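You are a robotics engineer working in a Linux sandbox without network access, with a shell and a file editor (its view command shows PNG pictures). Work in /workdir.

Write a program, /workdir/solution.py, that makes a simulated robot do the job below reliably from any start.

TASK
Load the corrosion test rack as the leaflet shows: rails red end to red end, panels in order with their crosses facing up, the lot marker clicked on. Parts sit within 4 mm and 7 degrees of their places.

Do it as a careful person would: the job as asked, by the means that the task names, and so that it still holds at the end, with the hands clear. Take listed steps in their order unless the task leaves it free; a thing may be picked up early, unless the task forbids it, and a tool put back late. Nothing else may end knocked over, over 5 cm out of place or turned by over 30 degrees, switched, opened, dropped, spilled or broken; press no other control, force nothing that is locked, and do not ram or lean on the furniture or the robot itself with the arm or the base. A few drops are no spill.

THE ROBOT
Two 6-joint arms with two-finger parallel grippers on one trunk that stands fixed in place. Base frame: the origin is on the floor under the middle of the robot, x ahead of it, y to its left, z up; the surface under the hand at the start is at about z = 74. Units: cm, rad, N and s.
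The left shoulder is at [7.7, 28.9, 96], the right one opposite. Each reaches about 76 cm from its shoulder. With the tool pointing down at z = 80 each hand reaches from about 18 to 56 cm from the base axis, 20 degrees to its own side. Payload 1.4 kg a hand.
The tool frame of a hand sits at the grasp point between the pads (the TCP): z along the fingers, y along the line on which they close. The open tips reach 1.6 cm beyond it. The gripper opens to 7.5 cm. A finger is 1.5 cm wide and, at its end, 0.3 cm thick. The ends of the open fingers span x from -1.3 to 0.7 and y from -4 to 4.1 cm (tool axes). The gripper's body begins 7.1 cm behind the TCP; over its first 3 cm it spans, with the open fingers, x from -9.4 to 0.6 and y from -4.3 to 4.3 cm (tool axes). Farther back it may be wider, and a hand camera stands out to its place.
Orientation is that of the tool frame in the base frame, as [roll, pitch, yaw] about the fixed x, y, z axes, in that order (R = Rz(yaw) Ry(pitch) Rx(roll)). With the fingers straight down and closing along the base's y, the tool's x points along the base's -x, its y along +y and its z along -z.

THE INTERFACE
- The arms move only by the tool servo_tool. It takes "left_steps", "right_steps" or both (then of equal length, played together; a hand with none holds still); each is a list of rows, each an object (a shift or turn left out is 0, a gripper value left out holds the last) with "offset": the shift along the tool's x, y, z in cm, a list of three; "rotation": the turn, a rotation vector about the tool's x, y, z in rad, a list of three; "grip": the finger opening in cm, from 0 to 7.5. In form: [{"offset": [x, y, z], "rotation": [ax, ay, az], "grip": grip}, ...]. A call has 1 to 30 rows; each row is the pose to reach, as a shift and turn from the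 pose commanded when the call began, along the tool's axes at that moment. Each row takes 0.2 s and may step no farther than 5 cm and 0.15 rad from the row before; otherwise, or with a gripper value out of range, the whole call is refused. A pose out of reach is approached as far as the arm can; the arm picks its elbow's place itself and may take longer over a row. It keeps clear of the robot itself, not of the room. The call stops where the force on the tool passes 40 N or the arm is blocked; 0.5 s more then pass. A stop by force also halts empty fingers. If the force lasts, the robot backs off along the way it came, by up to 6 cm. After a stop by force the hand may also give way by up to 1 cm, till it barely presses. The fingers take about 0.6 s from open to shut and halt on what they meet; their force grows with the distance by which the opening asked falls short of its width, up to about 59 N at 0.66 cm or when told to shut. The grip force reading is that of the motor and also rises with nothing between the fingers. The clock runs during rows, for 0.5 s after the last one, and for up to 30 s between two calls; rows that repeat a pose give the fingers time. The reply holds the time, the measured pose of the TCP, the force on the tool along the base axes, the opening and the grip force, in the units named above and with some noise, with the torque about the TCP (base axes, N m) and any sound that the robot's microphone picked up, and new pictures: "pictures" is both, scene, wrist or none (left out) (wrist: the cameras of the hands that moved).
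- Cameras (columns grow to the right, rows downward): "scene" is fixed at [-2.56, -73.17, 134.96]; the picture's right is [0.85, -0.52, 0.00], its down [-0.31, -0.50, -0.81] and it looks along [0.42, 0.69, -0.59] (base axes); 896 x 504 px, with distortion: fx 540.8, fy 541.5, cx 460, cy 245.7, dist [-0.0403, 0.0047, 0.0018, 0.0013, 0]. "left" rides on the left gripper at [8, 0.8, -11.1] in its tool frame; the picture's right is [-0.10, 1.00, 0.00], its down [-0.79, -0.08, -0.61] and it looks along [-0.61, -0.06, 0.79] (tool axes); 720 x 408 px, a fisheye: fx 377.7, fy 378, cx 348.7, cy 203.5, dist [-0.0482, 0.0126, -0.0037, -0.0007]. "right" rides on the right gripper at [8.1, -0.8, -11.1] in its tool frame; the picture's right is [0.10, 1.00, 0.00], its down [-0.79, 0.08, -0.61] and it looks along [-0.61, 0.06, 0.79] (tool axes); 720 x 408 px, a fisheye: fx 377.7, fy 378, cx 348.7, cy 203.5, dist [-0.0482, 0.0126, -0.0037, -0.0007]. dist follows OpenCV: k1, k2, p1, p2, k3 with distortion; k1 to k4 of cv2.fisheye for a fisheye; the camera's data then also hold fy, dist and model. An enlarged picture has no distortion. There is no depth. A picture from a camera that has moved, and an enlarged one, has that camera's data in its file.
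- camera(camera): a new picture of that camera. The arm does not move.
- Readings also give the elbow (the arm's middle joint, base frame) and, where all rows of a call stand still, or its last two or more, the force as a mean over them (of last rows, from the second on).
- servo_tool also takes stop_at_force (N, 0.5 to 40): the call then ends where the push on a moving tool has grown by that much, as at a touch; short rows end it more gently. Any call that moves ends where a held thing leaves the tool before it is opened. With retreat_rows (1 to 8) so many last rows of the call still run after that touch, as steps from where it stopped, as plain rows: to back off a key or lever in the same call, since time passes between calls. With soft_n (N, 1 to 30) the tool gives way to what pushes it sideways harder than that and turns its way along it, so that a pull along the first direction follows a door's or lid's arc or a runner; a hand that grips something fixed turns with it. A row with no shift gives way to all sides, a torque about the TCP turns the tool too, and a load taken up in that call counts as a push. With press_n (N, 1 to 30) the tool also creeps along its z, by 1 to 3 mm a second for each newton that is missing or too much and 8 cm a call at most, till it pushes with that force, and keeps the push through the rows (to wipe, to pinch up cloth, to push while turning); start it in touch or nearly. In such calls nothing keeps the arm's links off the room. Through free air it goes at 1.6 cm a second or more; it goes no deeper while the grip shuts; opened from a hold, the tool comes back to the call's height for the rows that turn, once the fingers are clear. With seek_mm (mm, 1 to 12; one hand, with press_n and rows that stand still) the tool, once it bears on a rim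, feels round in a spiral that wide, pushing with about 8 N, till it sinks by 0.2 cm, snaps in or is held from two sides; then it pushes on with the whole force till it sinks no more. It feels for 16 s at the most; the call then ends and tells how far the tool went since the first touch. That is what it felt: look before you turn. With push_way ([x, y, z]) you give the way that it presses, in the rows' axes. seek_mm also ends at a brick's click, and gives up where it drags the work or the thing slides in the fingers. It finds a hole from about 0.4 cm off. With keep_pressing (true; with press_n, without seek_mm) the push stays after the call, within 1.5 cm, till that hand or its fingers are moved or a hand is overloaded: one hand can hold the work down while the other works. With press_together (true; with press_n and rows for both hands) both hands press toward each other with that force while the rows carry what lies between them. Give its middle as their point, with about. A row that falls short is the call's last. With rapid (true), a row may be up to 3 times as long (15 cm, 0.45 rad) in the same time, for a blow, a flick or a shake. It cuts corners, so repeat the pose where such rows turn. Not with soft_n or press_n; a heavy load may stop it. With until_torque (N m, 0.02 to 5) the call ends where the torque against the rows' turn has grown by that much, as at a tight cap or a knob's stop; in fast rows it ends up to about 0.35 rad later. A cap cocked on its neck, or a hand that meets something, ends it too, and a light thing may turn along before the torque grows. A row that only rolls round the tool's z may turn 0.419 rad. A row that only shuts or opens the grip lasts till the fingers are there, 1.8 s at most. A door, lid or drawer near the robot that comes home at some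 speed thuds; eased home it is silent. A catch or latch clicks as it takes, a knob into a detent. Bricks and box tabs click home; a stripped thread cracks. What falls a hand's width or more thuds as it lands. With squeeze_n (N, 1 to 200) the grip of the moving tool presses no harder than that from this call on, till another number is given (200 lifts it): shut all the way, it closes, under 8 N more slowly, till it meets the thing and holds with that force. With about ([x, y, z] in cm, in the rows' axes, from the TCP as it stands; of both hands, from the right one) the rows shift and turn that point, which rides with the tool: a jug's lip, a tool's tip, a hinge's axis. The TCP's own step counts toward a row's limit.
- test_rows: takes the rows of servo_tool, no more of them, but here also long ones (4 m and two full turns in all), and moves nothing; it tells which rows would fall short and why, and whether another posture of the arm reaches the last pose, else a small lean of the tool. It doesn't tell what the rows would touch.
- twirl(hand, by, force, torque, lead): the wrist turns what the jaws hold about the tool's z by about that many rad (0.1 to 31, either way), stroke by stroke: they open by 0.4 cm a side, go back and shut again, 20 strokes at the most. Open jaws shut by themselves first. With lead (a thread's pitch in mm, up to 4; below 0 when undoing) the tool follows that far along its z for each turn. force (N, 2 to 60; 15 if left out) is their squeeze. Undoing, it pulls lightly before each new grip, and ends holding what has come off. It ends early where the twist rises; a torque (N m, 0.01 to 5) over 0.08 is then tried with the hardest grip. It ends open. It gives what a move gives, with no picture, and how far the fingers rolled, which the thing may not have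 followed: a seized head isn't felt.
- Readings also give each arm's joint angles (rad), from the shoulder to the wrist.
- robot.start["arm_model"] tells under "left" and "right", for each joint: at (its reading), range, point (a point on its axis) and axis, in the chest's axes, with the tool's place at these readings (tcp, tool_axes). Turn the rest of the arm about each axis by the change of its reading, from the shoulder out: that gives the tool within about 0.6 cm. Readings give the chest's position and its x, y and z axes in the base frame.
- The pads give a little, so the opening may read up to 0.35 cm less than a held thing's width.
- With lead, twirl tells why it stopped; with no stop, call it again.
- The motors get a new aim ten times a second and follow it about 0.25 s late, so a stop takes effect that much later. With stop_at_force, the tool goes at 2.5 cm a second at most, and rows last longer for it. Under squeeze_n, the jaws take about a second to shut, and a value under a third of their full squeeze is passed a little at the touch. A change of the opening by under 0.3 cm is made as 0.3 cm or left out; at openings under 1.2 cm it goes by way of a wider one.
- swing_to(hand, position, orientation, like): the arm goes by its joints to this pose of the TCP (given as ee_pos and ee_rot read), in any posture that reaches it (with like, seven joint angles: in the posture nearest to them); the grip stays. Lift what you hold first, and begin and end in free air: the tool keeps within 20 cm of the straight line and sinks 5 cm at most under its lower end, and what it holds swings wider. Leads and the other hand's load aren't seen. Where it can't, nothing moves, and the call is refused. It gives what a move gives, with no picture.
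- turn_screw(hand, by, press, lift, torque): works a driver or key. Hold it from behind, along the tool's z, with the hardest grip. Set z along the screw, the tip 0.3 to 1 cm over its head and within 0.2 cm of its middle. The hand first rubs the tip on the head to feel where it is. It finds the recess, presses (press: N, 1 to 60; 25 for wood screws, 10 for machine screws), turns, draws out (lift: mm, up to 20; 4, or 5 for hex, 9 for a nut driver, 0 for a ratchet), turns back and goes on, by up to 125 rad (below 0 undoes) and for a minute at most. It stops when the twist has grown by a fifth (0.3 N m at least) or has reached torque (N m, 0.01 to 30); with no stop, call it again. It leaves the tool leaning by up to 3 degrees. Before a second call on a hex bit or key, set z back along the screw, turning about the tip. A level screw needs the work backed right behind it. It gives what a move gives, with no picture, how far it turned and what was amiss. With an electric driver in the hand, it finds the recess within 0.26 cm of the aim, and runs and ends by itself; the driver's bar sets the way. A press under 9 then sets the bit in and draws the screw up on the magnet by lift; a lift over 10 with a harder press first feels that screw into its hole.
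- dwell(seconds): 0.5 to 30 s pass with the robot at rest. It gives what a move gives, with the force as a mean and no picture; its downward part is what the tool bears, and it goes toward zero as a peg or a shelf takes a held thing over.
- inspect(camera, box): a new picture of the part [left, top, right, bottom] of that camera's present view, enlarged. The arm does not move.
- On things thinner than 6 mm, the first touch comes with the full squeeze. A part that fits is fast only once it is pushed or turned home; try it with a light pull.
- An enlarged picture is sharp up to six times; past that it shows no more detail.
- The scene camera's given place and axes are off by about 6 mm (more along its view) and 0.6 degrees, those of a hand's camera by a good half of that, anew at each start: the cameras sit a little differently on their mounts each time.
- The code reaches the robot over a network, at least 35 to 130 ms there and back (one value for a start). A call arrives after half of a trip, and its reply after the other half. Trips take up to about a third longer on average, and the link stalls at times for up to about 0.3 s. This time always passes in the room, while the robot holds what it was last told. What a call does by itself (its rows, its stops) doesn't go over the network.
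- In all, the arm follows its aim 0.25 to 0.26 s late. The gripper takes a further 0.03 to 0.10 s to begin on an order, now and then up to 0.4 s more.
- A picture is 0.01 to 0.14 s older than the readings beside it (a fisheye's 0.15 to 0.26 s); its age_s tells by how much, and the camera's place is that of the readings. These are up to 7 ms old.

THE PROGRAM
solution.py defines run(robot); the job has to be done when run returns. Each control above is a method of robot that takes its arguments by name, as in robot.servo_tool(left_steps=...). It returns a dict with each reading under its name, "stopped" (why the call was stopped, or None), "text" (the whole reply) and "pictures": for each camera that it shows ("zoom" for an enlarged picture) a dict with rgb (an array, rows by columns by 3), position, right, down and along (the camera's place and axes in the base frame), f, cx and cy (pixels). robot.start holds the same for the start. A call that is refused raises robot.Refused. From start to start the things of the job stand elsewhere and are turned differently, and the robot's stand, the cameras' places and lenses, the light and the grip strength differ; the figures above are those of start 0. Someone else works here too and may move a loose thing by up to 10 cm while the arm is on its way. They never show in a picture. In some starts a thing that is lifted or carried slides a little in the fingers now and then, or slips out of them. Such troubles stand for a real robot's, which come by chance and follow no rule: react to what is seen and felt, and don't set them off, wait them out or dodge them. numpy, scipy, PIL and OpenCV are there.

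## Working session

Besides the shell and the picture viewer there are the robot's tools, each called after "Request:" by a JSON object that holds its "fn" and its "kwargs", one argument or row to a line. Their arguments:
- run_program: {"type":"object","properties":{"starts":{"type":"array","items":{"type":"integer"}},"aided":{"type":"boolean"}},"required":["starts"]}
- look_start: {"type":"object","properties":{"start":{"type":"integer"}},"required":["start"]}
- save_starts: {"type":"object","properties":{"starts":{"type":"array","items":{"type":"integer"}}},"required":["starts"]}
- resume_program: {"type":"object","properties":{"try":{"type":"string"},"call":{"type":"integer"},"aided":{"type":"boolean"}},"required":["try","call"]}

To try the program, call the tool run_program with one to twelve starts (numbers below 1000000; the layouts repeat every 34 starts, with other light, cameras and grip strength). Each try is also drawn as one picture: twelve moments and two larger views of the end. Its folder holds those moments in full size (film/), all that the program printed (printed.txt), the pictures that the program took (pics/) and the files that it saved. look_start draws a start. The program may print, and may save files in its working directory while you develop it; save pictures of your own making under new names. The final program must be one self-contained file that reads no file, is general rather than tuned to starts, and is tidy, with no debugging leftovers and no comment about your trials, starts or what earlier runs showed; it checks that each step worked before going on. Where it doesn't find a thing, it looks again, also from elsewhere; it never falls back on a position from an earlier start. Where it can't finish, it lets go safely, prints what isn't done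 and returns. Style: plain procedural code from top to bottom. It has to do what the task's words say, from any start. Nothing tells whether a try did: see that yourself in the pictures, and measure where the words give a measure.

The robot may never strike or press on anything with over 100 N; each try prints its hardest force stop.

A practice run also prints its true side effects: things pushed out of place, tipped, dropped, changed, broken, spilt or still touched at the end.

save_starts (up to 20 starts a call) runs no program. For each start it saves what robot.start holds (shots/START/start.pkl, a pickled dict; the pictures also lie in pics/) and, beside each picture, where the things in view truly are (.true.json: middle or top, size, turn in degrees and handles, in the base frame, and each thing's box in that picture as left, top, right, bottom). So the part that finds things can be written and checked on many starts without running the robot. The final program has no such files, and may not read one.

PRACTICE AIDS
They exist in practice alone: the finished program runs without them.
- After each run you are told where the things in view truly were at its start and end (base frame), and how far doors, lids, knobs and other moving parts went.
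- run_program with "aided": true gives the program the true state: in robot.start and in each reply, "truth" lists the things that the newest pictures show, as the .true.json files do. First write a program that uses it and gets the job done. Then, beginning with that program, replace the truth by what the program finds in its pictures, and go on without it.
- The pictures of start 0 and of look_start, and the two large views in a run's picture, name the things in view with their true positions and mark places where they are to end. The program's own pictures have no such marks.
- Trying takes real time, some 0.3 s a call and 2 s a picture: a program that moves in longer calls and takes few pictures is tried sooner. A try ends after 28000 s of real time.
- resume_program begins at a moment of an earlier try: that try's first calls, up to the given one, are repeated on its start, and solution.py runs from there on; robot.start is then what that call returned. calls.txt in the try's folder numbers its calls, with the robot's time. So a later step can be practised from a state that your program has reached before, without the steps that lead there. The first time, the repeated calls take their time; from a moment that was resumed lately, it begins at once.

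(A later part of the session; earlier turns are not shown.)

```bash
cd /workdir && awk '$1>1142 && $1<1190' runs/032_start8/log.txt | grep -vE "locate|zoom" | sed 's/ cpu.*//' | cut -c1-150 | tail -24; grep "guess blue" runs/032_start8/log.txt | awk '$(NF-2)>0.65' | cut -c1-100 | uniq -w 8; grep "guess copper" runs/032_start14/log.txt | awk '$(NF-2)>0.65' | cut -c1-100 | uniq -w 8;  ./sm 032 8:193 8:195 14:100 14:157
```

```text
1167.3   servo left 3 F [-0.3  0.2 -2.2] op 0.0 lag [-0.01 -0.01 -0.32  0.06  0.1   0.  ]
1167.3 SETBACK there is no way to bring the blue to its place
1173.9   servo left 28 F [1.6 2.6 0.9] op 0.0 lag [ 0.09  0.07 -0.27  0.05 -0.16  0.27]
1175.1   servo left 2 F [2.3 2.6 0. ] op 0.0 lag [ 0.09  0.04 -0.35 -0.23 -0.    0.24]
1176.6 grip left 7.5 None op 7.5 F [2.1 3.1 2.1] 0.0
1177.6 grip right 7.5 None op 7.5 F [0.2 0.  0.7] 0.1
1177.6  snap 194 look scene
1177.6 search ['blue'] [60.2  -0.36 78.2 ]
1185.2   servo right 28 F [-12.1  -3.2  -1. ] op 7.5 lag [-0.06  0.09  0.13 -0.    0.08  0.08]
1186.8   servo right 4 F [-5.1 -1.7 -0.7] op 7.5 lag [ 0.01  0.01  0.09  0.07 -0.22  0.11]
1186.8  snap 196 look right
1186.8    holder blue 0.31 False
1186.8    guess blue [58.99 -1.31 75.35] [ 1.  0. -0.] edges 0.34 colours 0.4
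1186.8    guess blue [57.58 -5.71 79.5 ] [0.1  0.12 0.99] edges 0.45 colours 0.7
1186.8    guess blue [57.93 -3.93 78.95] [0. 0. 1.] edges 0.28 colours 0.91
1186.8    guess blue [58.03 -3.98 78.95] [-0. -0.  1.] edges 0.29 colours 0.93
1186.8    guess blue [59.61 -5.57 75.37] [-1. -0. -0.] edges 0.81 colours 0.84
1186.8    tumbled [0.81, 0.81, 0.8, 0.03]
1186.8    guess blue [59.54 -5.5  75.56] [ 1.   -0.01  0.  ] edges 0.84 colours 0.86
1186.8    guess blue [59.56 -5.51 75.53] [ 1.   -0.01  0.  ] edges 0.84 colours 0.87
1186.8    guess blue [59.56 -5.51 75.53] [ 1.   -0.01  0.  ] edges 0.85 colours 0.87
1186.8   match blue edges 0.87 0.84 150.0 colours 0.85 165 [-0.   -0.01  0.   -0.    0.   -0.09]
1186.8    marks blue [0.006, None, 0.478, None]
1186.8 STEP press blue left 6 2.71
1142.8    guess blue [59.52 -5.54 75.36] [-1. -0. -0.] edges 0.77 colours 0.86
1186.8    guess blue [59.61 -5.57 75.37] [-1. -0. -0.] edges 0.81 colours 0.84
1241.9    guess blue [59.83 -5.76 75.35] [-1.  0. -0.] edges 0.77 colours 0.85
1305.9    guess blue [59.93 -5.82 75.37] [-1. -0. -0.] edges 0.78 colours 0.86
1374.4    guess blue [60.1  -5.92 75.37] [-1.  0.  0.] edges 0.75 colours 0.84
 674.5    guess copper [52.48  0.84 75.35] [-1. -0.  0.] edges 0.83 colours 0.95
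 725.7    guess copper [52.47  0.89 75.32] [-1. -0.  0.] edges 0.8 colours 0.91
 759.0    guess copper [52.53  0.9  75.28] [-1.   -0.    0.01] edges 0.71 colours 0.51
 767.7    guess copper [52.52  0.87 75.3 ] [-1.   -0.    0.01] edges 0.68 colours 0.62
 800.3    guess copper [52.49  0.87 75.32] [-1. -0.  0.] edges 0.83 colours 0.93
 827.7    guess copper [52.49  0.83 75.33] [-1. -0.  0.] edges 0.77 colours 0.59
 834.5    guess copper [52.49  0.83 75.33] [-1. -0.  0.] edges 0.71 colours 0.35
 861.4    guess copper [52.53  0.83 75.32] [-1. -0.  0.] edges 0.7 colours 0.55
```

View /workdir/my/m.png

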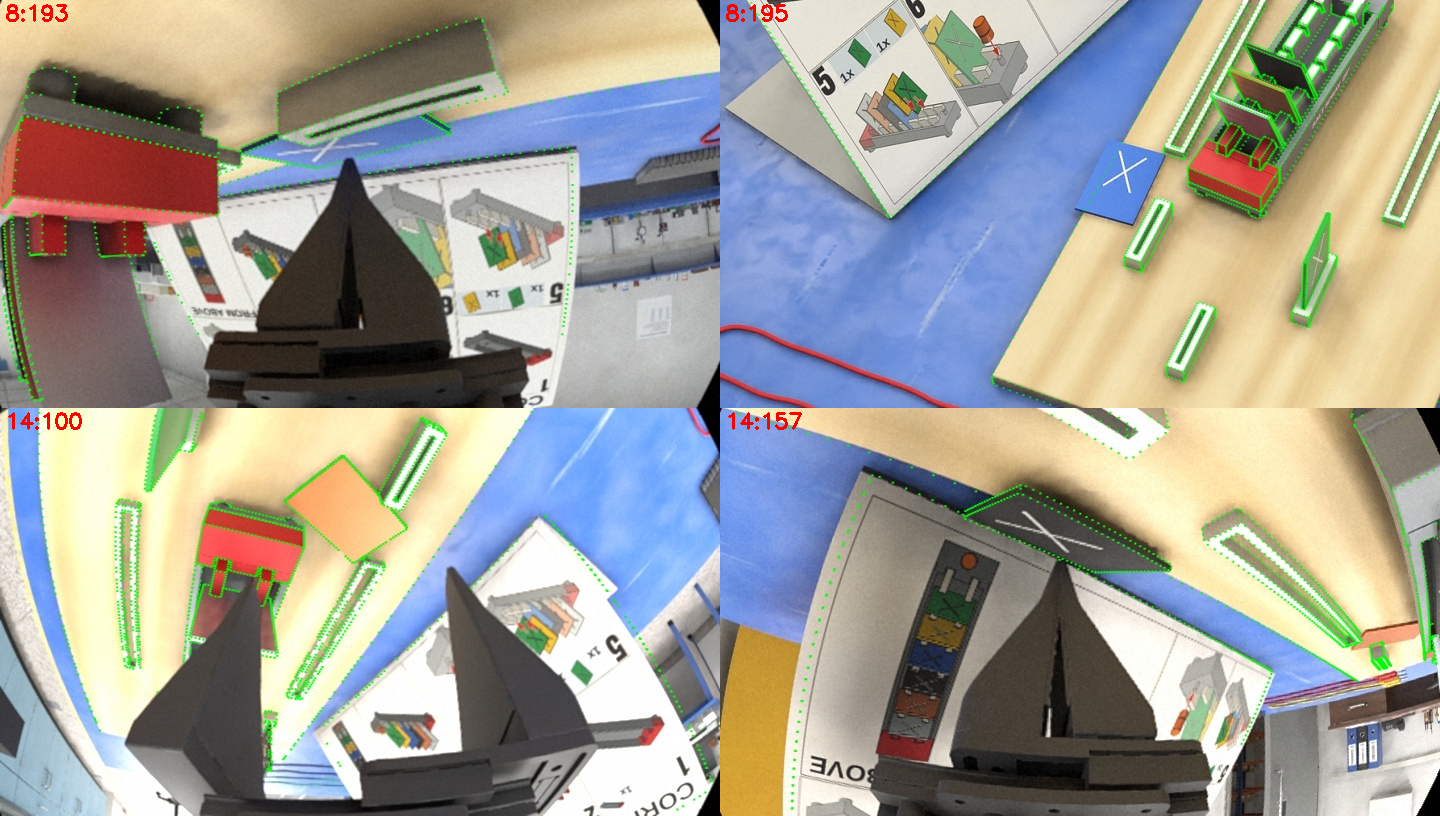

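```bash
cd /workdir && ls && wc -l src/*.py && cat build.py && ls runs | tail -20
```

```text
build.py
crop
dev
ev
lay.py
layouts.txt
lg
my
pics
runs
shots
sm
sn
solution.py
src
start0
    90 src/10_head.py
   119 src/20_shapes.py
   156 src/30_arm.py
   254 src/40_motion.py
   236 src/50_vision.py
   387 src/60_find.py
   366 src/70_plan.py
   269 src/75_look.py
   394 src/80_job.py
  2271 total
import glob,sys,re
mode=sys.argv[1] if len(sys.argv)>1 else 'dbg'
src=''.join(open(f).read() for f in sorted(glob.glob('/workdir/src/*.py')))
if mode=='final': src=''.join(l for l in src.splitlines(True) if '#DBG' not in l)
else: src+='\n'+open('/workdir/dev/dbg.py').read()+''.join('\n'+open(f).read() for f in sys.argv[2:])
compile(src,'solution.py','exec')
open('/workdir/solution.py','w').write(src);print(len(src.splitlines()),'lines')
027_start89
027_start92
028_start63
029_start63
030_start102
030_start123
030_start126
030_start71
030_start74
030_start79
030_start86
030_start88
031_start1
031_start13
031_start5
031_start9
032_start1
032_start14
032_start2
032_start8
```

```bash
cd /workdir && cat src/80_job.py
```

```text
# ---------------------------------------------------------------- handling the parts

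ENTRY = {'rail': RACK_TOP - RACK_FLOOR, 'panel': 1.72, 'marker': 1.0}  # how deep a part goes in
CAUGHT = 0.68  # a part that stops this far above its seat has not gone in
MAX_SETBACKS = 7  # for each part


def raised(pose, height):
    return shifted(pose, height * way_out(pose))


def carry_to(name, pose, step=1.5, **options):
    return move_line(THINGS[name]['hand'], pose @ inv(THINGS[name]['hold']), step, **options)


def close_on(hand, name, grasp, width):
    """Shuts the fingers on a thing, which lines up with their pads."""
    thing = THINGS[name]
    hold = between_pads(inv(tool_pose(hand)) @ thing['pose'], grasp)
    log('closing', name, change_of(np.eye(4), inv(tool_pose(hand)) @ thing['pose'] @ grasp) * [1, 1, 1, 57, 57, 57])  #DBG
    set_grip(hand, 0, 6)
    if is_empty(hand, width) or ARMS[hand]['opening'] > width + 0.25:
        set_grip(hand, wide_opening(width), 4)
        if thing['hand']:
            raise Stuck('the fingers missed the ' + name)
        lose(name, 'the fingers missed the %s')
    thing.update(hand=hand, width=width, seated=False, grasp=grasp, hold=hold)
    carry_along()


def let_go(hand):
    thing = THINGS[load_of(hand)]
    way = way_off(thing['pose'], tool_pose(hand))
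    set_grip(hand, release_opening(thing['width']), 4)
    thing['hand'] = None
    for height in (2.5, HOVER - 2.5):
        move_line(hand, shifted(tool_pose(hand), height * way), 0.8)


def pick(name, hand, grasp, lean, width):
    thing = THINGS[name]
    planned, way = thing['pose'], way_off(thing['pose'] @ lean, thing['pose'] @ lean @ grasp)
    lowest = -0.12 if thing['kind'] == 'panel' and abs(planned[2, 0]) > 0.9 else 0

    def tool_at(height):
        return shifted(thing['pose'] @ lean @ grasp, height * way)

    set_grip(hand, wide_opening(width))
    travel(hand, tool_at(HOVER))
    for stage in range(3):
        view = look(hand)
        if stage == 2:
            examine(name, [view])
        elif is_gone(name, view):
            lose(name)
        if stage == 0:
            notice_changes(view)
            read_marks([view], thing)
        distance, angle = apart(planned, thing['pose'])
        if distance > 1 or angle > 0.25:
            raise Stuck('the %s lies otherwise than thought' % name)
        if stage == 0:
            move_line(hand, tool_at(2.5), 0.7, share=0.4)
        elif stage == 1 and not feel_along(hand, [tool_at(0)], 0.5 + 0.1 * min(STATE['setbacks'], 2)):
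            raise Stuck('the hand met something above the ' + name)
    if apart(tool_pose(hand), tool_at(lowest))[0] > 0.11:
        move_line(hand, tool_at(lowest))
    close_on(hand, name, lean @ grasp if np.allclose(lean[2, 2], 1) else grasp, width)
    move_line(hand, shifted(tool_pose(hand), (2 if name == 'base' else HOVER) * way), 0.6)
    check_hold(name, [look(hand)])


def rail_way(seat, hold, hand):
    """A rail has little play along its length: one end goes in first and slides up to the wall, then the other follows."""
    ways = []
    for end in (1, -1):
        corner = frame((10 * end, 0, 0.6))
        tilted = [frame((x * end, 0, z)) @ corner @ frame(turn=tilt * end * Y) @ inv(corner) for x, z, tilt in
                  ((-0.3, 2.25, 0.06), (-0.3, 1.25, 0.06), (0.27, 1.25, 0.06), (0.25, 1.25, 0), (0.2, 1.0, 0), (0.03, 0.7, 0), (0, -0.05, 0))]
        ways.append(np.array(tilted))
    return sorted(ways, key=lambda way: -solve(hand, seat @ way @ inv(hold))[1].min())[STATE['setbacks'] % 2]


def find_peg(hand, goal):
    """Where the marker has come down on the rim of its peg, tries it at places round about until it slides on.

    A slanting hand slips forward as it bears on something, so the places lie a little behind."""
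    marker, behind = THINGS['marker'], -0.1 * tool_pose(hand)[:3, 2] * (1, 1, 0)
    for k in range(10):
        if (inv(goal) @ marker['pose'])[2, 3] > CAUGHT:
            place = shifted(goal, behind + 0.08 * np.sqrt(k) * (np.cos(2.4 * k) * X + np.sin(2.4 * k) * Y))
            log('peck', k, (inv(goal) @ marker['pose'])[:3, 3], (inv(goal) @ place)[:3, 3])  #DBG
            for height, share in ((1.1, 0), (0.7, 0.4), (0.3, 0.4)):
                carry_to('marker', raised(place, ENTRY['marker'] + height), 0.5, share=share)
            feel_along(hand, [place @ inv(marker['hold'])], 0.35)


def insert(name, hand, goal, final):
    """Lines a held part up over a place on the base, by eye, and lowers it in by feel."""
    thing = THINGS[name]
    kind, seat, planned = thing['kind'], inv(THINGS['base']['pose']) @ goal, goal @ inv(thing['hold'])
    way = rail_way(goal, thing['hold'], hand) if kind == 'rail' else frame(np.outer([ENTRY[kind] + 0.4, -0.05], Z))
    edge = thing['shape']['points'][thing['shape']['points'][:, 2] < thing['shape']['points'][:, 2].min() + 0.01]

    def target(offset=np.eye(4)):
        return THINGS['base']['pose'] @ seat @ offset

    travel(hand, raised(goal, HOVER) @ inv(thing['hold']))
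    for stage in range(6):
        views = [look(hand)]
        if stage == 1:
            views += side_views(thing) or close_up(STATE['scene'], middle_of(thing) - 2 * Z, 11)
        check_hold(name, views)
        if examine('base', views) is False:
            lose('base')
        park(OTHER[hand])
        if stage == 0:
            notice_changes(views[0])
        distance, angle = apart(planned, target() @ inv(thing['hold']))
        if distance > 0.8 or angle > 0.1:
            raise Stuck('the %s or the base has shifted' % name)
        miss = inv(target(way[0])) @ thing['pose']
        error = norm((apply(miss, edge) - edge)[:, :2], axis=1).max()
        log('stage', stage, miss[:3, 3], turn_of(miss) * 57, 'error', error)  #DBG
        if stage >= 2 and error < 0.07 + 0.02 * (stage - 2):
            break
        for height in (1.2,) if stage == 0 else (0.7, 0.35, 0):
            carry_to(name, raised(target(way[0]), height), 0.7, share=0.4)
    STATE['clicked'] = STATE['clicked'] and name != 'marker'
    feel_along(hand, [target(offset) @ inv(thing['hold']) for offset in way[1:]])
    if name == 'marker':
        find_peg(hand, target())
    views = [look(hand)]
    check_hold(name, views)
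    examine('base', views)
    miss = inv(target()) @ thing['pose']
    log('inserted', miss[:3, 3], turn_of(miss) * 57)  #DBG
    if miss[2, 3] > CAUGHT:
        carry_to(name, raised(thing['pose'], 3), 0.5)
        raise Stuck('the %s did not go in' % name)
    sag = frame(turn=-SAG * Y * (kind == 'panel') * np.sign(seat[0, 0]))
    thing.update(seated=final, seat=seat @ sag, pose=target(sag))
    let_go(hand)
    if final and not check_seat(name, [look(hand)] + close_up(STATE['scene'], middle_of(thing), 11)):
        check_seat(name, side_views(thing))


def check_seat(name, views):
    """Checks that a part sits in its place; if not, it counts as loose again. Tells whether the views showed it well."""
    thing, fits = THINGS[name], []
    if not views:
        return False
    examine('base', views)
    for shift, turn in ((0.12, 0.01 if name in RAILS else 0.03), (0.5, 0.04 if name in RAILS else 0.12)):
        motion, found, counts, left = fit(views, [thing], middle_of(thing), doubt_of(shift, turn))
        fits.append((found[0] * min(1, counts[0] / 15), counts[0], motion @ thing['pose']))
    seen = dict(thing)
    there = believe(views, seen, *fits)
    lean = norm(np.cross(seen['pose'][:3, 2], thing['pose'][:3, 2]))
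    log('seat check', name, there, middle_of(seen) - middle_of(thing), lean * 57, 'spread', spread_of(thing, left), len(views))  #DBG
    if there is False:
        lose(name)
    miss, spread = (middle_of(seen) - middle_of(thing)) @ THINGS['base']['pose'][:3, :3], spread_of(thing, left)
    plain = there and spread < 0.15
    if name in PANELS:  # a panel has play across the rack
        miss[1] += thing['seat'][1, 3]
        thing['seat'][1, 3] = miss[1] if plain else thing['seat'][1, 3]
    if norm(miss) > max(0.38, 2 * spread) or lean > max(0.08, 0.45 * spread):
        thing.update(seated=False, pose=seen['pose'])
        raise Stuck('the %s does not sit right' % name)
    return plain


def click_marker():
    """Pushes the marker home with shut fingertips, a little harder each time, until it is heard to click."""
    marker = THINGS['marker']
    hand, slant = fingertips_on('marker', [middle_of(marker) + 1.3 * Z])

    def tips_at(height):
        return shifted(slant, middle_of(marker) + (1.3 + height) * Z)

    park(OTHER[hand])
    set_grip(hand, 0, 4)
    travel(hand, tips_at(4))
    for height in (1.0, 0.3):
        check_seat('marker', [look(hand)])
        move_line(hand, tips_at(height), 0.5, share=0.4)
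    resting = ARMS[hand]['force'][2]
    for step in [0.6] + [0.3] * 15:
        drift = (tool_pose(hand) - tips_at(0))[:3, 3] * (1, 1, 0)
        free = follow(hand, line(ARMS[hand]['order'], shifted(ARMS[hand]['order'], -0.5 * drift - step * Z), 0.15), 0)
        if STATE['clicked'] or not free or ARMS[hand]['force'][2] - resting > 35:
            break
    move_line(hand, tips_at(0.5), 0.3, share=0)
    move_line(hand, tips_at(HOVER), 0.8)
    check_seat('marker', [look(hand)])
    if not STATE['clicked']:
        raise Stuck('the marker did not click')


def drag(name):
    """Draws a lying part clear under the fingertips, if there is a way to."""
    thing, shift = THINGS[name], way_to_drag(name)
    if shift is None:
        return
    middle = middle_of(thing)
    height = 1 / np.abs(thing['pose'][2, :3] / boxes_of(thing['kind'], thing['pose'])[0][1]).max()
    hand, slant = fingertips_on(name, [middle + height * Z, middle + height * Z + shift])
    park(OTHER[hand])
    set_grip(hand, 0, 4)
    travel(hand, shifted(slant, middle + (height + 4) * Z))
    for gap in (1.0, 0.3):
        if is_gone(name, look(hand)):
            lose(name)
        move_line(hand, shifted(slant, middle_of(thing) + (height + gap) * Z), 0.5, share=0.4)
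    start = tool_pose(hand)
    for step in (-0.9 * Z, shift + 0.5 * unit(shift) - 0.9 * Z):
        move_line(hand, shifted(start, step), 0.3, share=0, stop_at_force=25)
    thing['pose'] = shifted(thing['pose'], (tool_pose(hand) - start)[:3, 3] * (1, 1, 0))
    log('dragged', shift, (tool_pose(hand) - start)[:3, 3], ARMS[hand]['force'])  #DBG
    for _ in range(2):
        move_line(hand, shifted(tool_pose(hand), 2.5 * Z), 0.8, share=0)


def set_down(name, hand, goal):
    thing = THINGS[name]
    travel(hand, raised(goal, HOVER if name != 'base' else 2) @ inv(thing['hold']))
    for height in (1.0, -0.05):
        view = look(hand)
        check_hold(name, [view])
        notice_changes(view)
        carry_to(name, raised(goal, height), 0.4, share=0.3 * (height > 0))
    let_go(hand)
    thing['pose'] = goal
    if is_gone(name, look(hand)):
        lose(name)


def put_down(hand):
    """Lowers a part, as it is held, on to a free spot of the board and lets it go."""
    name = load_of(hand)
    thing, spots = THINGS[name], apply(THINGS['board']['pose'], RANDOM.uniform((-13, -32, 0), (13, 32, 0), (600, 3)))
    poses = frame(turn=RANDOM.uniform(-np.pi, np.pi, (600, 1)) * Z) @ thing['pose']
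    corners = apply(poses, thing['shape']['points'])
    poses = shifted(poses, spots + (0.1 - corners[..., 2].min(1, keepdims=True)) * Z - corners.mean(1) * (1, 1, 0))
    poses = poses[clear_on_board(name, poses, 1.5)]
    if len(poses):
        costs = reach_costs(hand, name, poses, inv(thing['hold'])[None], np.array([thing['width']]), release_opening)[:, 0]
        if np.isfinite(costs.min()):
            goal = poses[(costs + 0.02 * apart(poses, thing['pose'])[0]).argmin()]
            travel(hand, raised(goal, HOVER) @ inv(thing['hold']))
            look(hand)
    feel_along(hand, [shifted(tool_pose(hand), (BOARD_Z - apply(thing['pose'], thing['shape']['points'])[:, 2].min()) * Z)])
    let_go(hand)


def hand_over(name, giver, meeting, grasp, width):
    thing, taker = THINGS[name], OTHER[giver]
    travel(giver, meeting @ inv(thing['hold']))
    check_hold(name, [look(giver)])
    set_grip(taker, wide_opening(width))
    travel(taker, thing['pose'] @ grasp @ frame(-HOVER * Z))
    for back in (2.5, 0, 0):
        view = new_view(taker)
        held = [thing] + [body for body in view['robot'] if body['name'] == giver + ' fingers']
        match = align_camera(view, 2 * reading_doubt(taker), tool_pose(taker)[:3, 3], held)
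        log(' meet', match, change_of(tool_pose(taker), view['pose'] @ inv(ARMS[taker]['mount'])) * [1, 1, 1, 57, 57, 57])  #DBG
        snap('meet', view)  #DBG
        if match > 0.3:
            learn_error(taker, view['pose'] @ inv(ARMS[taker]['mount']), 0)
        if not feel_along(taker, [thing['pose'] @ grasp @ frame(-back * Z)]):
            raise Stuck('the hands met too early')
    old_width = thing['width']
    close_on(taker, name, grasp, width)
    set_grip(giver, wide_opening(old_width), 4)
    move_line(giver, tool_pose(giver) @ frame(-HOVER * Z), 0.8)
    park(giver)
    check_hold(name, [look(taker)])


# ---------------------------------------------------------------- the job

def is_done(name):
    return is_seated(name) and (name != 'marker' or STATE['clicked'])


def most_urgent(due):
    """The thing to be handled next, and the poses to bring it to.

    Before the first rail goes in, the base has to stand firm and the marker must not teeter on the edge of the board."""
    held, marker = load_of('left') or load_of('right'), THINGS['marker']['pose'][:3, 3]
    preparing = not held and due == ORDER[0] and STATE['setbacks'] < 3
    if preparing and inset([marker])[0] < 0.4 and marker[2] > BOARD_Z + 0.5:
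        return 'marker', places_aside('marker')
    if held == 'base' or preparing and not base_is_steady() and len(steady_poses()):
        return 'base', steady_poses()
    if held not in (None, due):
        return held, places_aside(held)
    return due, THINGS['base']['pose'] @ seats_of(due)


def take_step(due):
    """Does the next step towards having a part in its seat."""
    if missing():
        search()
    if THINGS[due]['seated']:
        return click_marker()
    name, goals = most_urgent(due)
    make_sure_of(name, 3)
    step = plan(name, goals)
    blocker = step is None and not THINGS[name]['hand'] and in_the_way(name, goals)
    if blocker:
        name, step = blocker, plan(blocker, places_aside(blocker))
    if step is None:
        if THINGS[name]['hand']:
            put_down(THINGS[name]['hand'])
        elif abs(THINGS[name]['pose'][2, 2]) < 0.9 or name == 'marker':
            drag(name)
        lose(name, 'there is no way to bring the %s to its place')
    log('STEP', name, step['do'], step['hand'], step['cost'], step.get('width'), step['grasp'][:3, 2:].T.ravel() if 'grasp' in step else '')  #DBG
    park(OTHER[step['hand']])
    final = name == due and step['do'] == 'place'
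    if step['do'] == 'pick':
        pick(name, step['hand'], step['grasp'], step['lean'], step['width'])
    elif step['do'] == 'hand over':
        hand_over(name, step['hand'], step['goal'], step['grasp'], step['width'])
    elif final or name in PANELS:
        insert(name, step['hand'], step['goal'], final)
    else:
        set_down(name, step['hand'], step['goal'])


def back_off():
    """After a setback: hands that are close to something rise clear."""
    for hand in HANDS:
        if free_space(hand, solve(hand, tool_pose(hand))[0][None])[0] < 1.5:
            move_line(hand, shifted(tool_pose(hand), 4 * Z), 0.7, stop_at_force=25)


def check_rack():
    """With the hands clear, looks whether every part is still in its place."""
    for hand in HANDS:
        park(hand)
    views = close_up(look('scene'), middle_of(THINGS['base']) + 3 * Z, 15)
    for name in ORDER:
        check_seat(name, views)


def load_rack():
    """Works through the parts in their order; after a setback it backs off, looks and plans anew."""
    setbacks, setback = dict.fromkeys(ORDER + (None,), 0), None
    while True:
        name = next((name for name in ORDER if not is_done(name)), None)
        STATE['setbacks'] = setbacks[name]
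        try:
            if setback:
                back_off()
            setback = None
            if name is None:
                return check_rack()
            take_step(name)
        except Stuck as reason:
            log('SETBACK', reason)  #DBG
            print('setback', name, reason)  #DBG
            setback = reason
            setbacks[name] += 1
            if setbacks[name] > MAX_SETBACKS:
                raise


def withdraw():
    """Puts down what is held and takes the hands clear."""
    for hand in HANDS:
        try:
            if load_of(hand):
                put_down(hand)
            back_off()
            park(hand)
        except Stuck as reason:
            print('The %s hand is not back at its side: %s.' % (hand, reason))


def run(robot):
    try:
        survey(robot)
        report()  #DBG
        load_rack()
    except Stuck as reason:
        print('Stopped: %s. Not done: %s.' % (reason, ', '.join(name for name in ORDER if not is_done(name)) or 'the last check'))
        if 'scene' in STATE:
            withdraw()
    report()  #DBG
```

```bash
cd /workdir && cat src/10_head.py src/40_motion.py && cat dev/dbg.py
```

```text
"""Loads the corrosion test rack: two rails, six panels and the lot marker.

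The program keeps a 3-D model of the kit and fits its edges to the pictures. That tells where
the things lie, where a hand truly is and how a part sits in the fingers. Grasps and paths are
chosen against the same model. Lengths are in cm; a pose is a 4 x 4 matrix.
"""
from itertools import islice

import cv2
import numpy as np
from numpy.linalg import inv, norm
from scipy.optimize import linear_sum_assignment
from scipy.spatial import ConvexHull
from scipy.spatial.transform import Rotation

HANDS = ('left', 'right')
OTHER = {'left': 'right', 'right': 'left'}
PANELS = ('zinc', 'copper', 'black', 'blue', 'yellow', 'green')  # from the red end, as in the leaflet
RAILS = ('first rail', 'second rail')
ORDER = RAILS + PANELS + ('marker',)
TABLE_Z, BOARD_Z = 74.0, 75.2
X, Y, Z = np.eye(3)

STATE = {}   # the robot, the scene camera and other things that are learned as the job goes on
ARMS = {}    # for each hand: its readings, what it holds and how far the readings are off
THINGS = {}  # for each thing that has been found: its kind, its pose and the hand that holds it
CACHE = {}
RANDOM = np.random.default_rng(0)


# ---------------------------------------------------------------- poses

def frame(shift=(0, 0, 0), turn=(0, 0, 0)):
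    """A pose from a shift and a rotation vector; either may be a stack."""
    shift, turn = np.broadcast_arrays(np.asarray(shift, float), np.asarray(turn, float))
    pose = np.zeros(shift.shape[:-1] + (4, 4))
    pose[..., :3, :3] = Rotation.from_rotvec(turn.reshape(-1, 3).copy()).as_matrix().reshape(shift.shape + (3,))
    pose[..., :3, 3] = shift
    pose[..., 3, 3] = 1
    return pose


def from_axes(y, z, origin):
    pose = np.eye(4)
    pose[:3] = np.column_stack([np.cross(y, z), y, z, origin])
    return pose


def turn_of(pose):
    return Rotation.from_matrix(pose[..., :3, :3].reshape(-1, 3, 3)).as_rotvec().reshape(pose.shape[:-2] + (3,))


def apply(pose, points):
    return np.asarray(points, float) @ np.swapaxes(pose[..., :3, :3], -1, -2) + pose[..., None, :3, 3]


def shifted(pose, shift):
    return frame(shift) @ pose


def moved(pose, change):
    """The pose after a shift and a turn about its own origin, both in base axes."""
    new = frame(turn=change[..., 3:]) @ pose
    new[..., :3, 3] = pose[..., :3, 3] + change[..., :3]
    return new


def change_of(old, new):
    return np.concatenate([new[..., :3, 3] - old[..., :3, 3], turn_of(new @ inv(old))], -1)


def apart(one, other):
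    """The distance and the angle between two poses."""
    change = change_of(one, other)
    return norm(change[..., :3], axis=-1), norm(change[..., 3:], axis=-1)


def unit(vectors):
    return vectors / np.maximum(norm(vectors, axis=-1, keepdims=True), 1e-9)


def in_parts(work, stack, size=400):
    """Works through a long stack part by part, which takes little memory."""
    return np.concatenate([work(stack[first:first + size]) for first in range(0, len(stack), size)])


def cached(key, make):
    if key not in CACHE:
        CACHE[key] = make()
    return CACHE[key]


# ---------------------------------------------------------------- moving the arms
# The readings are some millimetres and degrees off the true pose. Every picture from a hand tells
# that error at one pose, and a linear model (joint offsets, sag, a skewed tool) carries it to others.

FIX_WEIGHTS = np.array([10, 10, 10, 250, 250, 250])


class Stuck(Exception):
    """A step that cannot be done as planned."""


def note(reply):
    for hand, arm in ARMS.items():
        if hand + '_ee_pos' in reply:
            arm['read'] = frame(reply[hand + '_ee_pos'], Rotation.from_euler('xyz', reply[hand + '_ee_rot']).as_rotvec())
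            arm['opening'], arm['force'] = reply[hand + '_opening'], np.array(reply[hand + '_wrist_force'])
    STATE['clicked'] = STATE.get('clicked') or any(word in str(reply.get('heard')) for word in ('snap', 'click'))
    carry_along()
    return reply


def error_terms(hand, read):
    _, (shoulder, elbow, wrist, hub, inward) = forward(hand, solve(hand, read)[0])
    across, z = unit(np.cross(Z, shoulder - arm_axis(hand))), read[..., :3, 2]
    axes = np.stack([0 * z + Z, across, across, across, inward, z], -2)
    points = np.stack([0 * z + arm_axis(hand), shoulder, elbow, wrist, hub, hub], -2)
    by_joint = np.swapaxes(np.concatenate([np.cross(axes, read[..., None, :3, 3] - points), axes], -1), -1, -2)
    torque = sum(np.cross(axes, place[..., None, :] - points)[..., 2] * mass * (np.arange(6) < last)
                 for place, mass, last in ((elbow, 0.5, 2), (wrist, 1.0, 3), (hub + 8 * z, 0.7, 5)))
    in_tool, in_room = np.zeros_like(by_joint), 0 * by_joint + np.diag([0.7, 0.7, 0.3, 0.004, 0.004, 0.01])
    in_tool[..., :3, :3], in_tool[..., 3:, 3:] = 0.1 * read[..., :3, :3], 0.03 * read[..., :3, :3]
    return np.concatenate([0.03 * by_joint, (by_joint * torque[..., None, :])[..., 1:5] / [3000, 2000, 400, 300], in_tool, in_room], -1)


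def reading_error(hand, read):
    arm = ARMS[hand]
    distance, angle = apart(arm['fix'], read)
    return error_terms(hand, read) @ arm['model'] + arm['rest'] * np.exp(-(distance / 15) ** 2 - (angle / 0.6) ** 2)[..., None]


def reading_doubt(hand):
    """The covariance of the error that is still left in the hand's pose."""
    terms = error_terms(hand, ARMS[hand]['read'])
    return terms @ inv(ARMS[hand]['normal']) @ terms.T + np.diag(1.5 / FIX_WEIGHTS) ** 2


def learn_error(hand, true, weight=1.0):
    arm = ARMS[hand]
    terms, error = error_terms(hand, arm['read']), change_of(arm['read'], true)
    distance, angle = apart(arm['fix'], arm['read'])
    weights = (FIX_WEIGHTS * weight * (0.3 if distance < 3 and angle < 0.1 else 1.0)) ** 2
    arm['normal'] += terms.T * weights @ terms
    arm['sum'] += terms.T * weights @ error
    arm['model'] = np.linalg.solve(arm['normal'], arm['sum'])
    arm['fix'], arm['rest'] = arm['read'], error - terms @ arm['model']
    carry_along()


def tool_pose(hand):
    return moved(ARMS[hand]['read'], reading_error(hand, ARMS[hand]['read']))


def reading_for(hand, true):
    read = true
    for _ in range(3 if true.ndim == 2 else 1):
        read = moved(true, -reading_error(hand, read))
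    return read


def carry_along():
    for thing in THINGS.values():
        if thing['hand']:
            thing['pose'] = tool_pose(thing['hand']) @ thing['hold']
        elif thing['seated']:
            thing['pose'] = THINGS['base']['pose'] @ thing['seat'] if 'base' in THINGS else np.eye(4)


def load_of(hand):
    return next((name for name, thing in THINGS.items() if thing['hand'] == hand), None)


def middle_of(thing):
    return apply(thing['pose'], [thing['shape']['points'].mean(0)])[0]


def lose(name, complaint='the %s is not where it was'):
    """Forgets a thing that is not where it should be; the search for it begins there."""
    lost = STATE['lost'] = THINGS.pop(name)
    group = [lost] + [thing for thing in THINGS.values() if thing['seated'] and name == 'base']
    STATE['last seen'] = [box for thing in group if not thing['hand'] for box in boxes_of(thing['kind'], thing['pose'])]
    carry_along()
    raise Stuck(complaint % name)


def is_empty(hand, width):
    return ARMS[hand]['opening'] < max(width - 0.45, 0.1)


def rows_for(hand, poses):
    """The rows that lead through poses; their rotation vectors run on smoothly past half a turn."""
    steps = inv(ARMS[hand]['order']) @ poses
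    turns = turn_of(steps)
    for before, turn in zip(turns, turns[1:]):
        if norm(turn - before) > np.pi:
            turn -= 2 * np.pi * unit(turn)
    return [dict(offset=step[:3, 3].tolist(), rotation=turn.tolist()) for step, turn in zip(steps, turns)]


def follow(hand, path, share=0.1, **options):
    """Plays a list of poses, given as readings, keeps track of the pose that is commanded, and tells whether it got through.

    The given share of the arm's lag at the end is made up for in the moves that follow."""
    arm, load = ARMS[hand], load_of(hand)
    for first in range(0, len(path), 28):
        part = np.array(path[first:first + 28])
        rows = rows_for(hand, part)
        reply = note(STATE['robot'].servo_tool(**{hand + '_steps': rows + rows[-1:]}, **options))
        log('  servo', hand, len(rows), 'F', arm['force'], 'op', arm['opening'], 'lag', change_of(part[-1], arm['read']) * [1, 1, 1, 57, 57, 57], reply=reply)  #DBG
        stopped = reply['stopped'] or 'out of reach' in reply['text']
        if stopped:
            passed = np.array([pose for a, b in zip([arm['order'], *part], part) for pose in line(a, b, 0.05)])
            distances, angles = apart(passed, arm['read'])
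            nearest = (distances + 10 * angles).argmin()
            arm['order'] = passed[nearest] if distances[nearest] < 0.6 and angles[nearest] < 0.03 else arm['read']
        else:
            arm['order'] = moved(part[-1], share * (first + 28 >= len(path)) * change_of(part[-1], arm['read']))
        if load and is_empty(hand, THINGS[load]['width']):
            lose(load)
        if stopped:
            return False
    return True


def line(start, goal, step=1.5):
    change = change_of(start, goal)
    count = int(max(1, np.ceil(norm(change[:3]) / step), np.ceil(norm(change[3:]) / min(0.08, step / 10))))
    return [moved(start, change * (k + 1) / count) for k in range(count)]


def move_line(hand, goal, step=1.5, **options):
    return follow(hand, line(ARMS[hand]['order'], reading_for(hand, goal), step), **options)


def feel_along(hand, goals, slack=0.45):
    """Goes through poses in short steps; gives up, and says so, where something holds the tool back."""
    for start, goal in zip([tool_pose(hand), *goals], goals):
        for pose in line(start, goal, 0.6):
            if not move_line(hand, pose, 0.25, share=0, stop_at_force=35) or apart(tool_pose(hand), pose)[0] > slack:
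                return False
    return True


def set_grip(hand, opening, rows=2, **options):
    steps = [dict(grip=float(np.clip(opening, 0, 7.5)))] * rows
    reply = note(STATE['robot'].servo_tool(**{hand + '_steps': steps}, **options))
    log('grip', hand, opening, reply['stopped'], 'op', ARMS[hand]['opening'], 'F', ARMS[hand]['force'], reply[hand + '_gripper_force'], reply=reply)  #DBG
    return reply


def carried_balls(hand):
    name, balls = load_of(hand), hand_balls(ARMS[hand]['opening'])
    return np.vstack([balls, part_balls(THINGS[name]['kind'], THINGS[name]['hold'])]) if name else balls


def free_space(hand, joints):
    """The gap between an arm, with its load, and all else, for a stack of joint angles."""
    other = OTHER[hand]
    own = arm_balls(hand, joints, carried_balls(hand))
    others = arm_balls(other, solve(other, tool_pose(other))[0], carried_balls(other))
    gaps = arm_gaps(hand, joints, carried_balls(hand), obstacles())
    near = (norm(own[0] - others[0][0], axis=-1).min(-1) < 30) | (ball_gaps(own, (others[0][-9:], others[1][-9:])) < 5)
    if near.any():
        gaps[near] = np.minimum(gaps[near], ball_gaps((own[0][near], own[1]), others))
    hub = forward(hand, joints)[1][3] - arm_axis(hand)
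    return np.minimum(gaps, (hub * in_plane(-SIDE[hand] * joints[..., 0], 0 * joints[..., 0] + np.pi / 2)).sum(-1) - 10)


def between(hand, here, there, spacing):
    """Joint angles on the line from here to there, so close that no part of the hand moves farther than the spacing."""
    poses = forward(hand, np.linspace(here, there, 9))[0]
    distances, angles = apart(poses[:-1], poses[1:])
    return np.linspace(here, there, 2 + int(8.4 * np.maximum(distances, 27 * angles).max() / spacing))[1:]


def routes(hand, start, goal):
    """Clear ways from start to goal, as joint angles to pass through, the plainest first. Where need be they rise at both ends."""
    ends = np.array([start, goal])
    end_gaps, end_poses = free_space(hand, ends), forward(hand, ends)[0]
    if end_gaps[1] < -0.5:
        return

    def clear(joints, margin):
        distances = norm(forward(hand, joints)[0][..., None, :3, 3] - end_poses[:, :3, 3], axis=-1)
        return (free_space(hand, joints) >= np.minimum((end_gaps - 0.25 + 0.1 * distances).min(-1), margin)).all(-1)

    if clear(between(hand, start, goal, 1.2), 3.5):
        yield ends
    for noise, margin in ((0.03, 3.5), (0.15, 3.5), (0.3, 3.5), (0.15, 2), (0.3, 2), (0.5, 2), (0.5, 2), (0.7, 2), (0.3, 1.2), (0.5, 1.2)):
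        lifts = RANDOM.uniform(0, 10, (40, 2, 1)) * (Z + RANDOM.normal(size=(40, 2, 3)) * noise)
        lifted, room = solve(hand, shifted(end_poses, lifts))
        lifted = np.where(room[..., None] > 0.03, lifted, ends)
        vias = lifted[:, :1] + np.diff(lifted, axis=1) * np.sort(RANDOM.uniform(0, 1, (40, 2, 1)), 1)
        vias += noise * ((RANDOM.normal(size=(40, 1, 6)) + 0.4 * RANDOM.normal(size=(40, 2, 6))) * [0.5, 1, 1, 1, 0.7, 0.7] - [0, 0.7, 0, 0, 0, 0])
        vias = np.clip(vias, LOWEST + [0.1, 0.1, 0.4, 0.1, 0.3, 0.1], HIGHEST - 0.1)
        ways = np.concatenate([np.tile(start, (40, 1, 1)), lifted[:, :1], vias, lifted[:, 1:], np.tile(goal, (40, 1, 1))], 1)
        ways = ways[clear(np.linspace(ways[:, :-1], ways[:, 1:], 5, False, axis=2).reshape(40, -1, 6), margin)]
        for way in ways[np.argsort(norm(np.diff(ways, axis=1), axis=-1).sum(1))][:8]:
            if clear(np.vstack([between(hand, here, there, 1.2) for here, there in zip(way, way[1:])]), margin):
                yield way


def can_follow(hand, path):
    """Asks the robot whether it can follow a path, short of the last step."""
    some = path[np.unique(np.linspace(0, max(len(path) - 3, 0), 30).round().astype(int))]
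    text = STATE['robot'].test_rows(**{hand + '_steps': rows_for(hand, some)})['text']
    if 'every row' not in text: log('  test', hand, len(path), text)  #DBG
    return 'fall short' not in text


def try_travel(hand, goal):
    """Takes the tool to a pose through free air, and tells whether there was a way."""
    start, end = solve(hand, np.array([tool_pose(hand), goal]))[0]
    ends, room = solve(hand, np.array([ARMS[hand]['order'], reading_for(hand, goal)]))
    for corners in islice(routes(hand, start, end), 20 if room[1] > -0.02 else 0):
        corners = corners + np.linspace(ends[0] - start, ends[1] - end, len(corners))
        corners[1:] = np.clip(corners[1:], LOWEST + [0.02, 0.02, 0.3, 0.02, 0.02, 0.02], HIGHEST - 0.02)
        legs = [np.vstack([between(hand, here, there, 3.5), there]) for here, there in zip(corners, corners[1:])]
        path = forward(hand, np.vstack(legs))[0]
        if can_follow(hand, path):
            follow(hand, path)
            if apart(ARMS[hand]['read'], path[-1])[0] > 2.5:
                raise Stuck('the %s hand was stopped on its way' % hand)
            return True
    return False


def make_room(hand):
    """Moves a hand that is near the other a short way off, to where it is clear of everything."""
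    here, other = tool_pose(hand), tool_pose(OTHER[hand])
    goals = moved(np.tile(here, (300, 1, 1)), RANDOM.normal(size=(300, 6)) * (6, 6, 4, 0.12, 0.12, 0.12))
    joints, room = solve(hand, goals)
    goals = goals[(room > 0.1) & (free_space(hand, joints) > 3.5)]
    if apart(here, other)[0] < 35 and len(goals):
        gains = apart(goals, other)[0] - 0.5 * apart(goals, here)[0]
        any(try_travel(hand, goal) for goal in goals[np.argsort(-gains)[:3]])


def travel(hand, goal):
    if not try_travel(hand, goal):
        make_room(OTHER[hand])
        make_room(hand)
        raise Stuck('no clear way for the %s hand' % hand)
import pickle as _pk, time as _tm
np.set_printoptions(precision=2, suppress=True, linewidth=200)
_LOG = {}
def log(*a, reply=None):
    if 'f' not in _LOG: _LOG['f'] = open('log.txt', 'a'); _LOG['n'] = 0
    if reply is not None:
        _LOG['t'] = reply.get('time', _LOG.get('t', 0))
        extra = [l for l in reply.get('text', '').split('\n') if l.split(':')[0].replace('left_', '').replace('right_', '') not in ('time', 'ee_pos', 'ee_rot', 'wrist_force', 'wrist_torque', 'opening', 'gripper_force', 'joint angles', 'elbow', 'chest position', 'chest axes', 'mean force', '') and 'joints allow' not in l]
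        if extra: a = a + ('TEXT', ' | '.join(extra)[:400])
    print('%6.1f' % _LOG.get('t', 0), *[round(float(x), 2) if isinstance(x, (float, np.floating)) else x for x in a], file=_LOG['f'], flush=True)
def snap(tag, view):
    _LOG['n'] = _LOG.get('n', 0) + 1
    im = view['rgb'][:, :, ::-1].copy()
    st = RANDOM.bit_generator.state
    for movers, col in (([t for t in THINGS.values() if not t['hand']], (0, 255, 0)), ([t for t in THINGS.values() if t['hand']], (255, 0, 255))):
        if movers:
            for u in project(view, visible_edges(view, movers)[0]): cv2.circle(im, (int(u[0] * 16 + .5), int(u[1] * 16 + .5)), 8, col, -1, cv2.LINE_AA, 4)
    cv2.imwrite('s%03d.jpg' % _LOG['n'], im)
    strip = lambda d: {k: v for k, v in d.items() if k not in ('shape', 'smooth', 'maps', 'colours', 'robot', 'rgb')}
    _pk.dump(dict(arms=ARMS, state={k: (strip(v) if k == 'scene' else v) for k, v in STATE.items() if k != 'robot'}, things={n: strip(t) for n, t in THINGS.items()}, view=strip(view), png=cv2.imencode('.png', view['rgb'])[1]), open('s%03d.pkl' % _LOG['n'], 'wb'))
    log(' snap', _LOG['n'], tag, view['camera'], 'cpu', _tm.process_time(), 'wall', _tm.time() - _LOG.setdefault('w', _tm.time()))
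def report():
    for n, t in THINGS.items(): log('THING', n, middle_of(t), turn_of(t['pose']) * 57.3, t['sure'], t['votes'])
def accuracy(name):
    T = _LOG.get('truth')
    if not T or 'base' not in THINGS or name == 'base': return
    t = THINGS[name]
    mid = lambda t: apply(t['pose'], [(t['shape']['points'].min(0) + t['shape']['points'].max(0)) / 2])[0]
    key = 'rail' if name in RAILS else name + ' ' if name in PANELS else name
    c = [np.array(x['centre']) for x in T if key in x['name'] and 'plug' not in x['name'] and 'lead' not in x['name']]
    b = [np.array(x['centre']) for x in T if 'rack base' in x['name']]
    if c and b:
        c = min(c, key=lambda p: norm(p - mid(t)))
        err = (mid(t) - mid(THINGS['base']) - 0.05 * Z) - (c - b[0])
        log('  ACC', name, err, 'tool', err @ tool_pose(t['hand'])[:3, :3], 'baseerr', mid(THINGS['base']) - b[0])
class _Robot:
    def __init__(self, r): self._r = r; self.start = r.start; self.Refused = r.Refused
    def __getattr__(self, k):
        def call(**a):
            r = getattr(self._r, k)(**a)
            if k == 'camera' and r.get('truth'): _LOG['truth'] = r['truth']['things'] if isinstance(r['truth'], dict) else r['truth']
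            return r
        return call
_run = run
def run(robot):
    import resource
    try: _run(_Robot(robot))
    finally: log('RSS', resource.getrusage(resource.RUSAGE_SELF).ru_maxrss // 1024, 'cpu', _tm.process_time())
```

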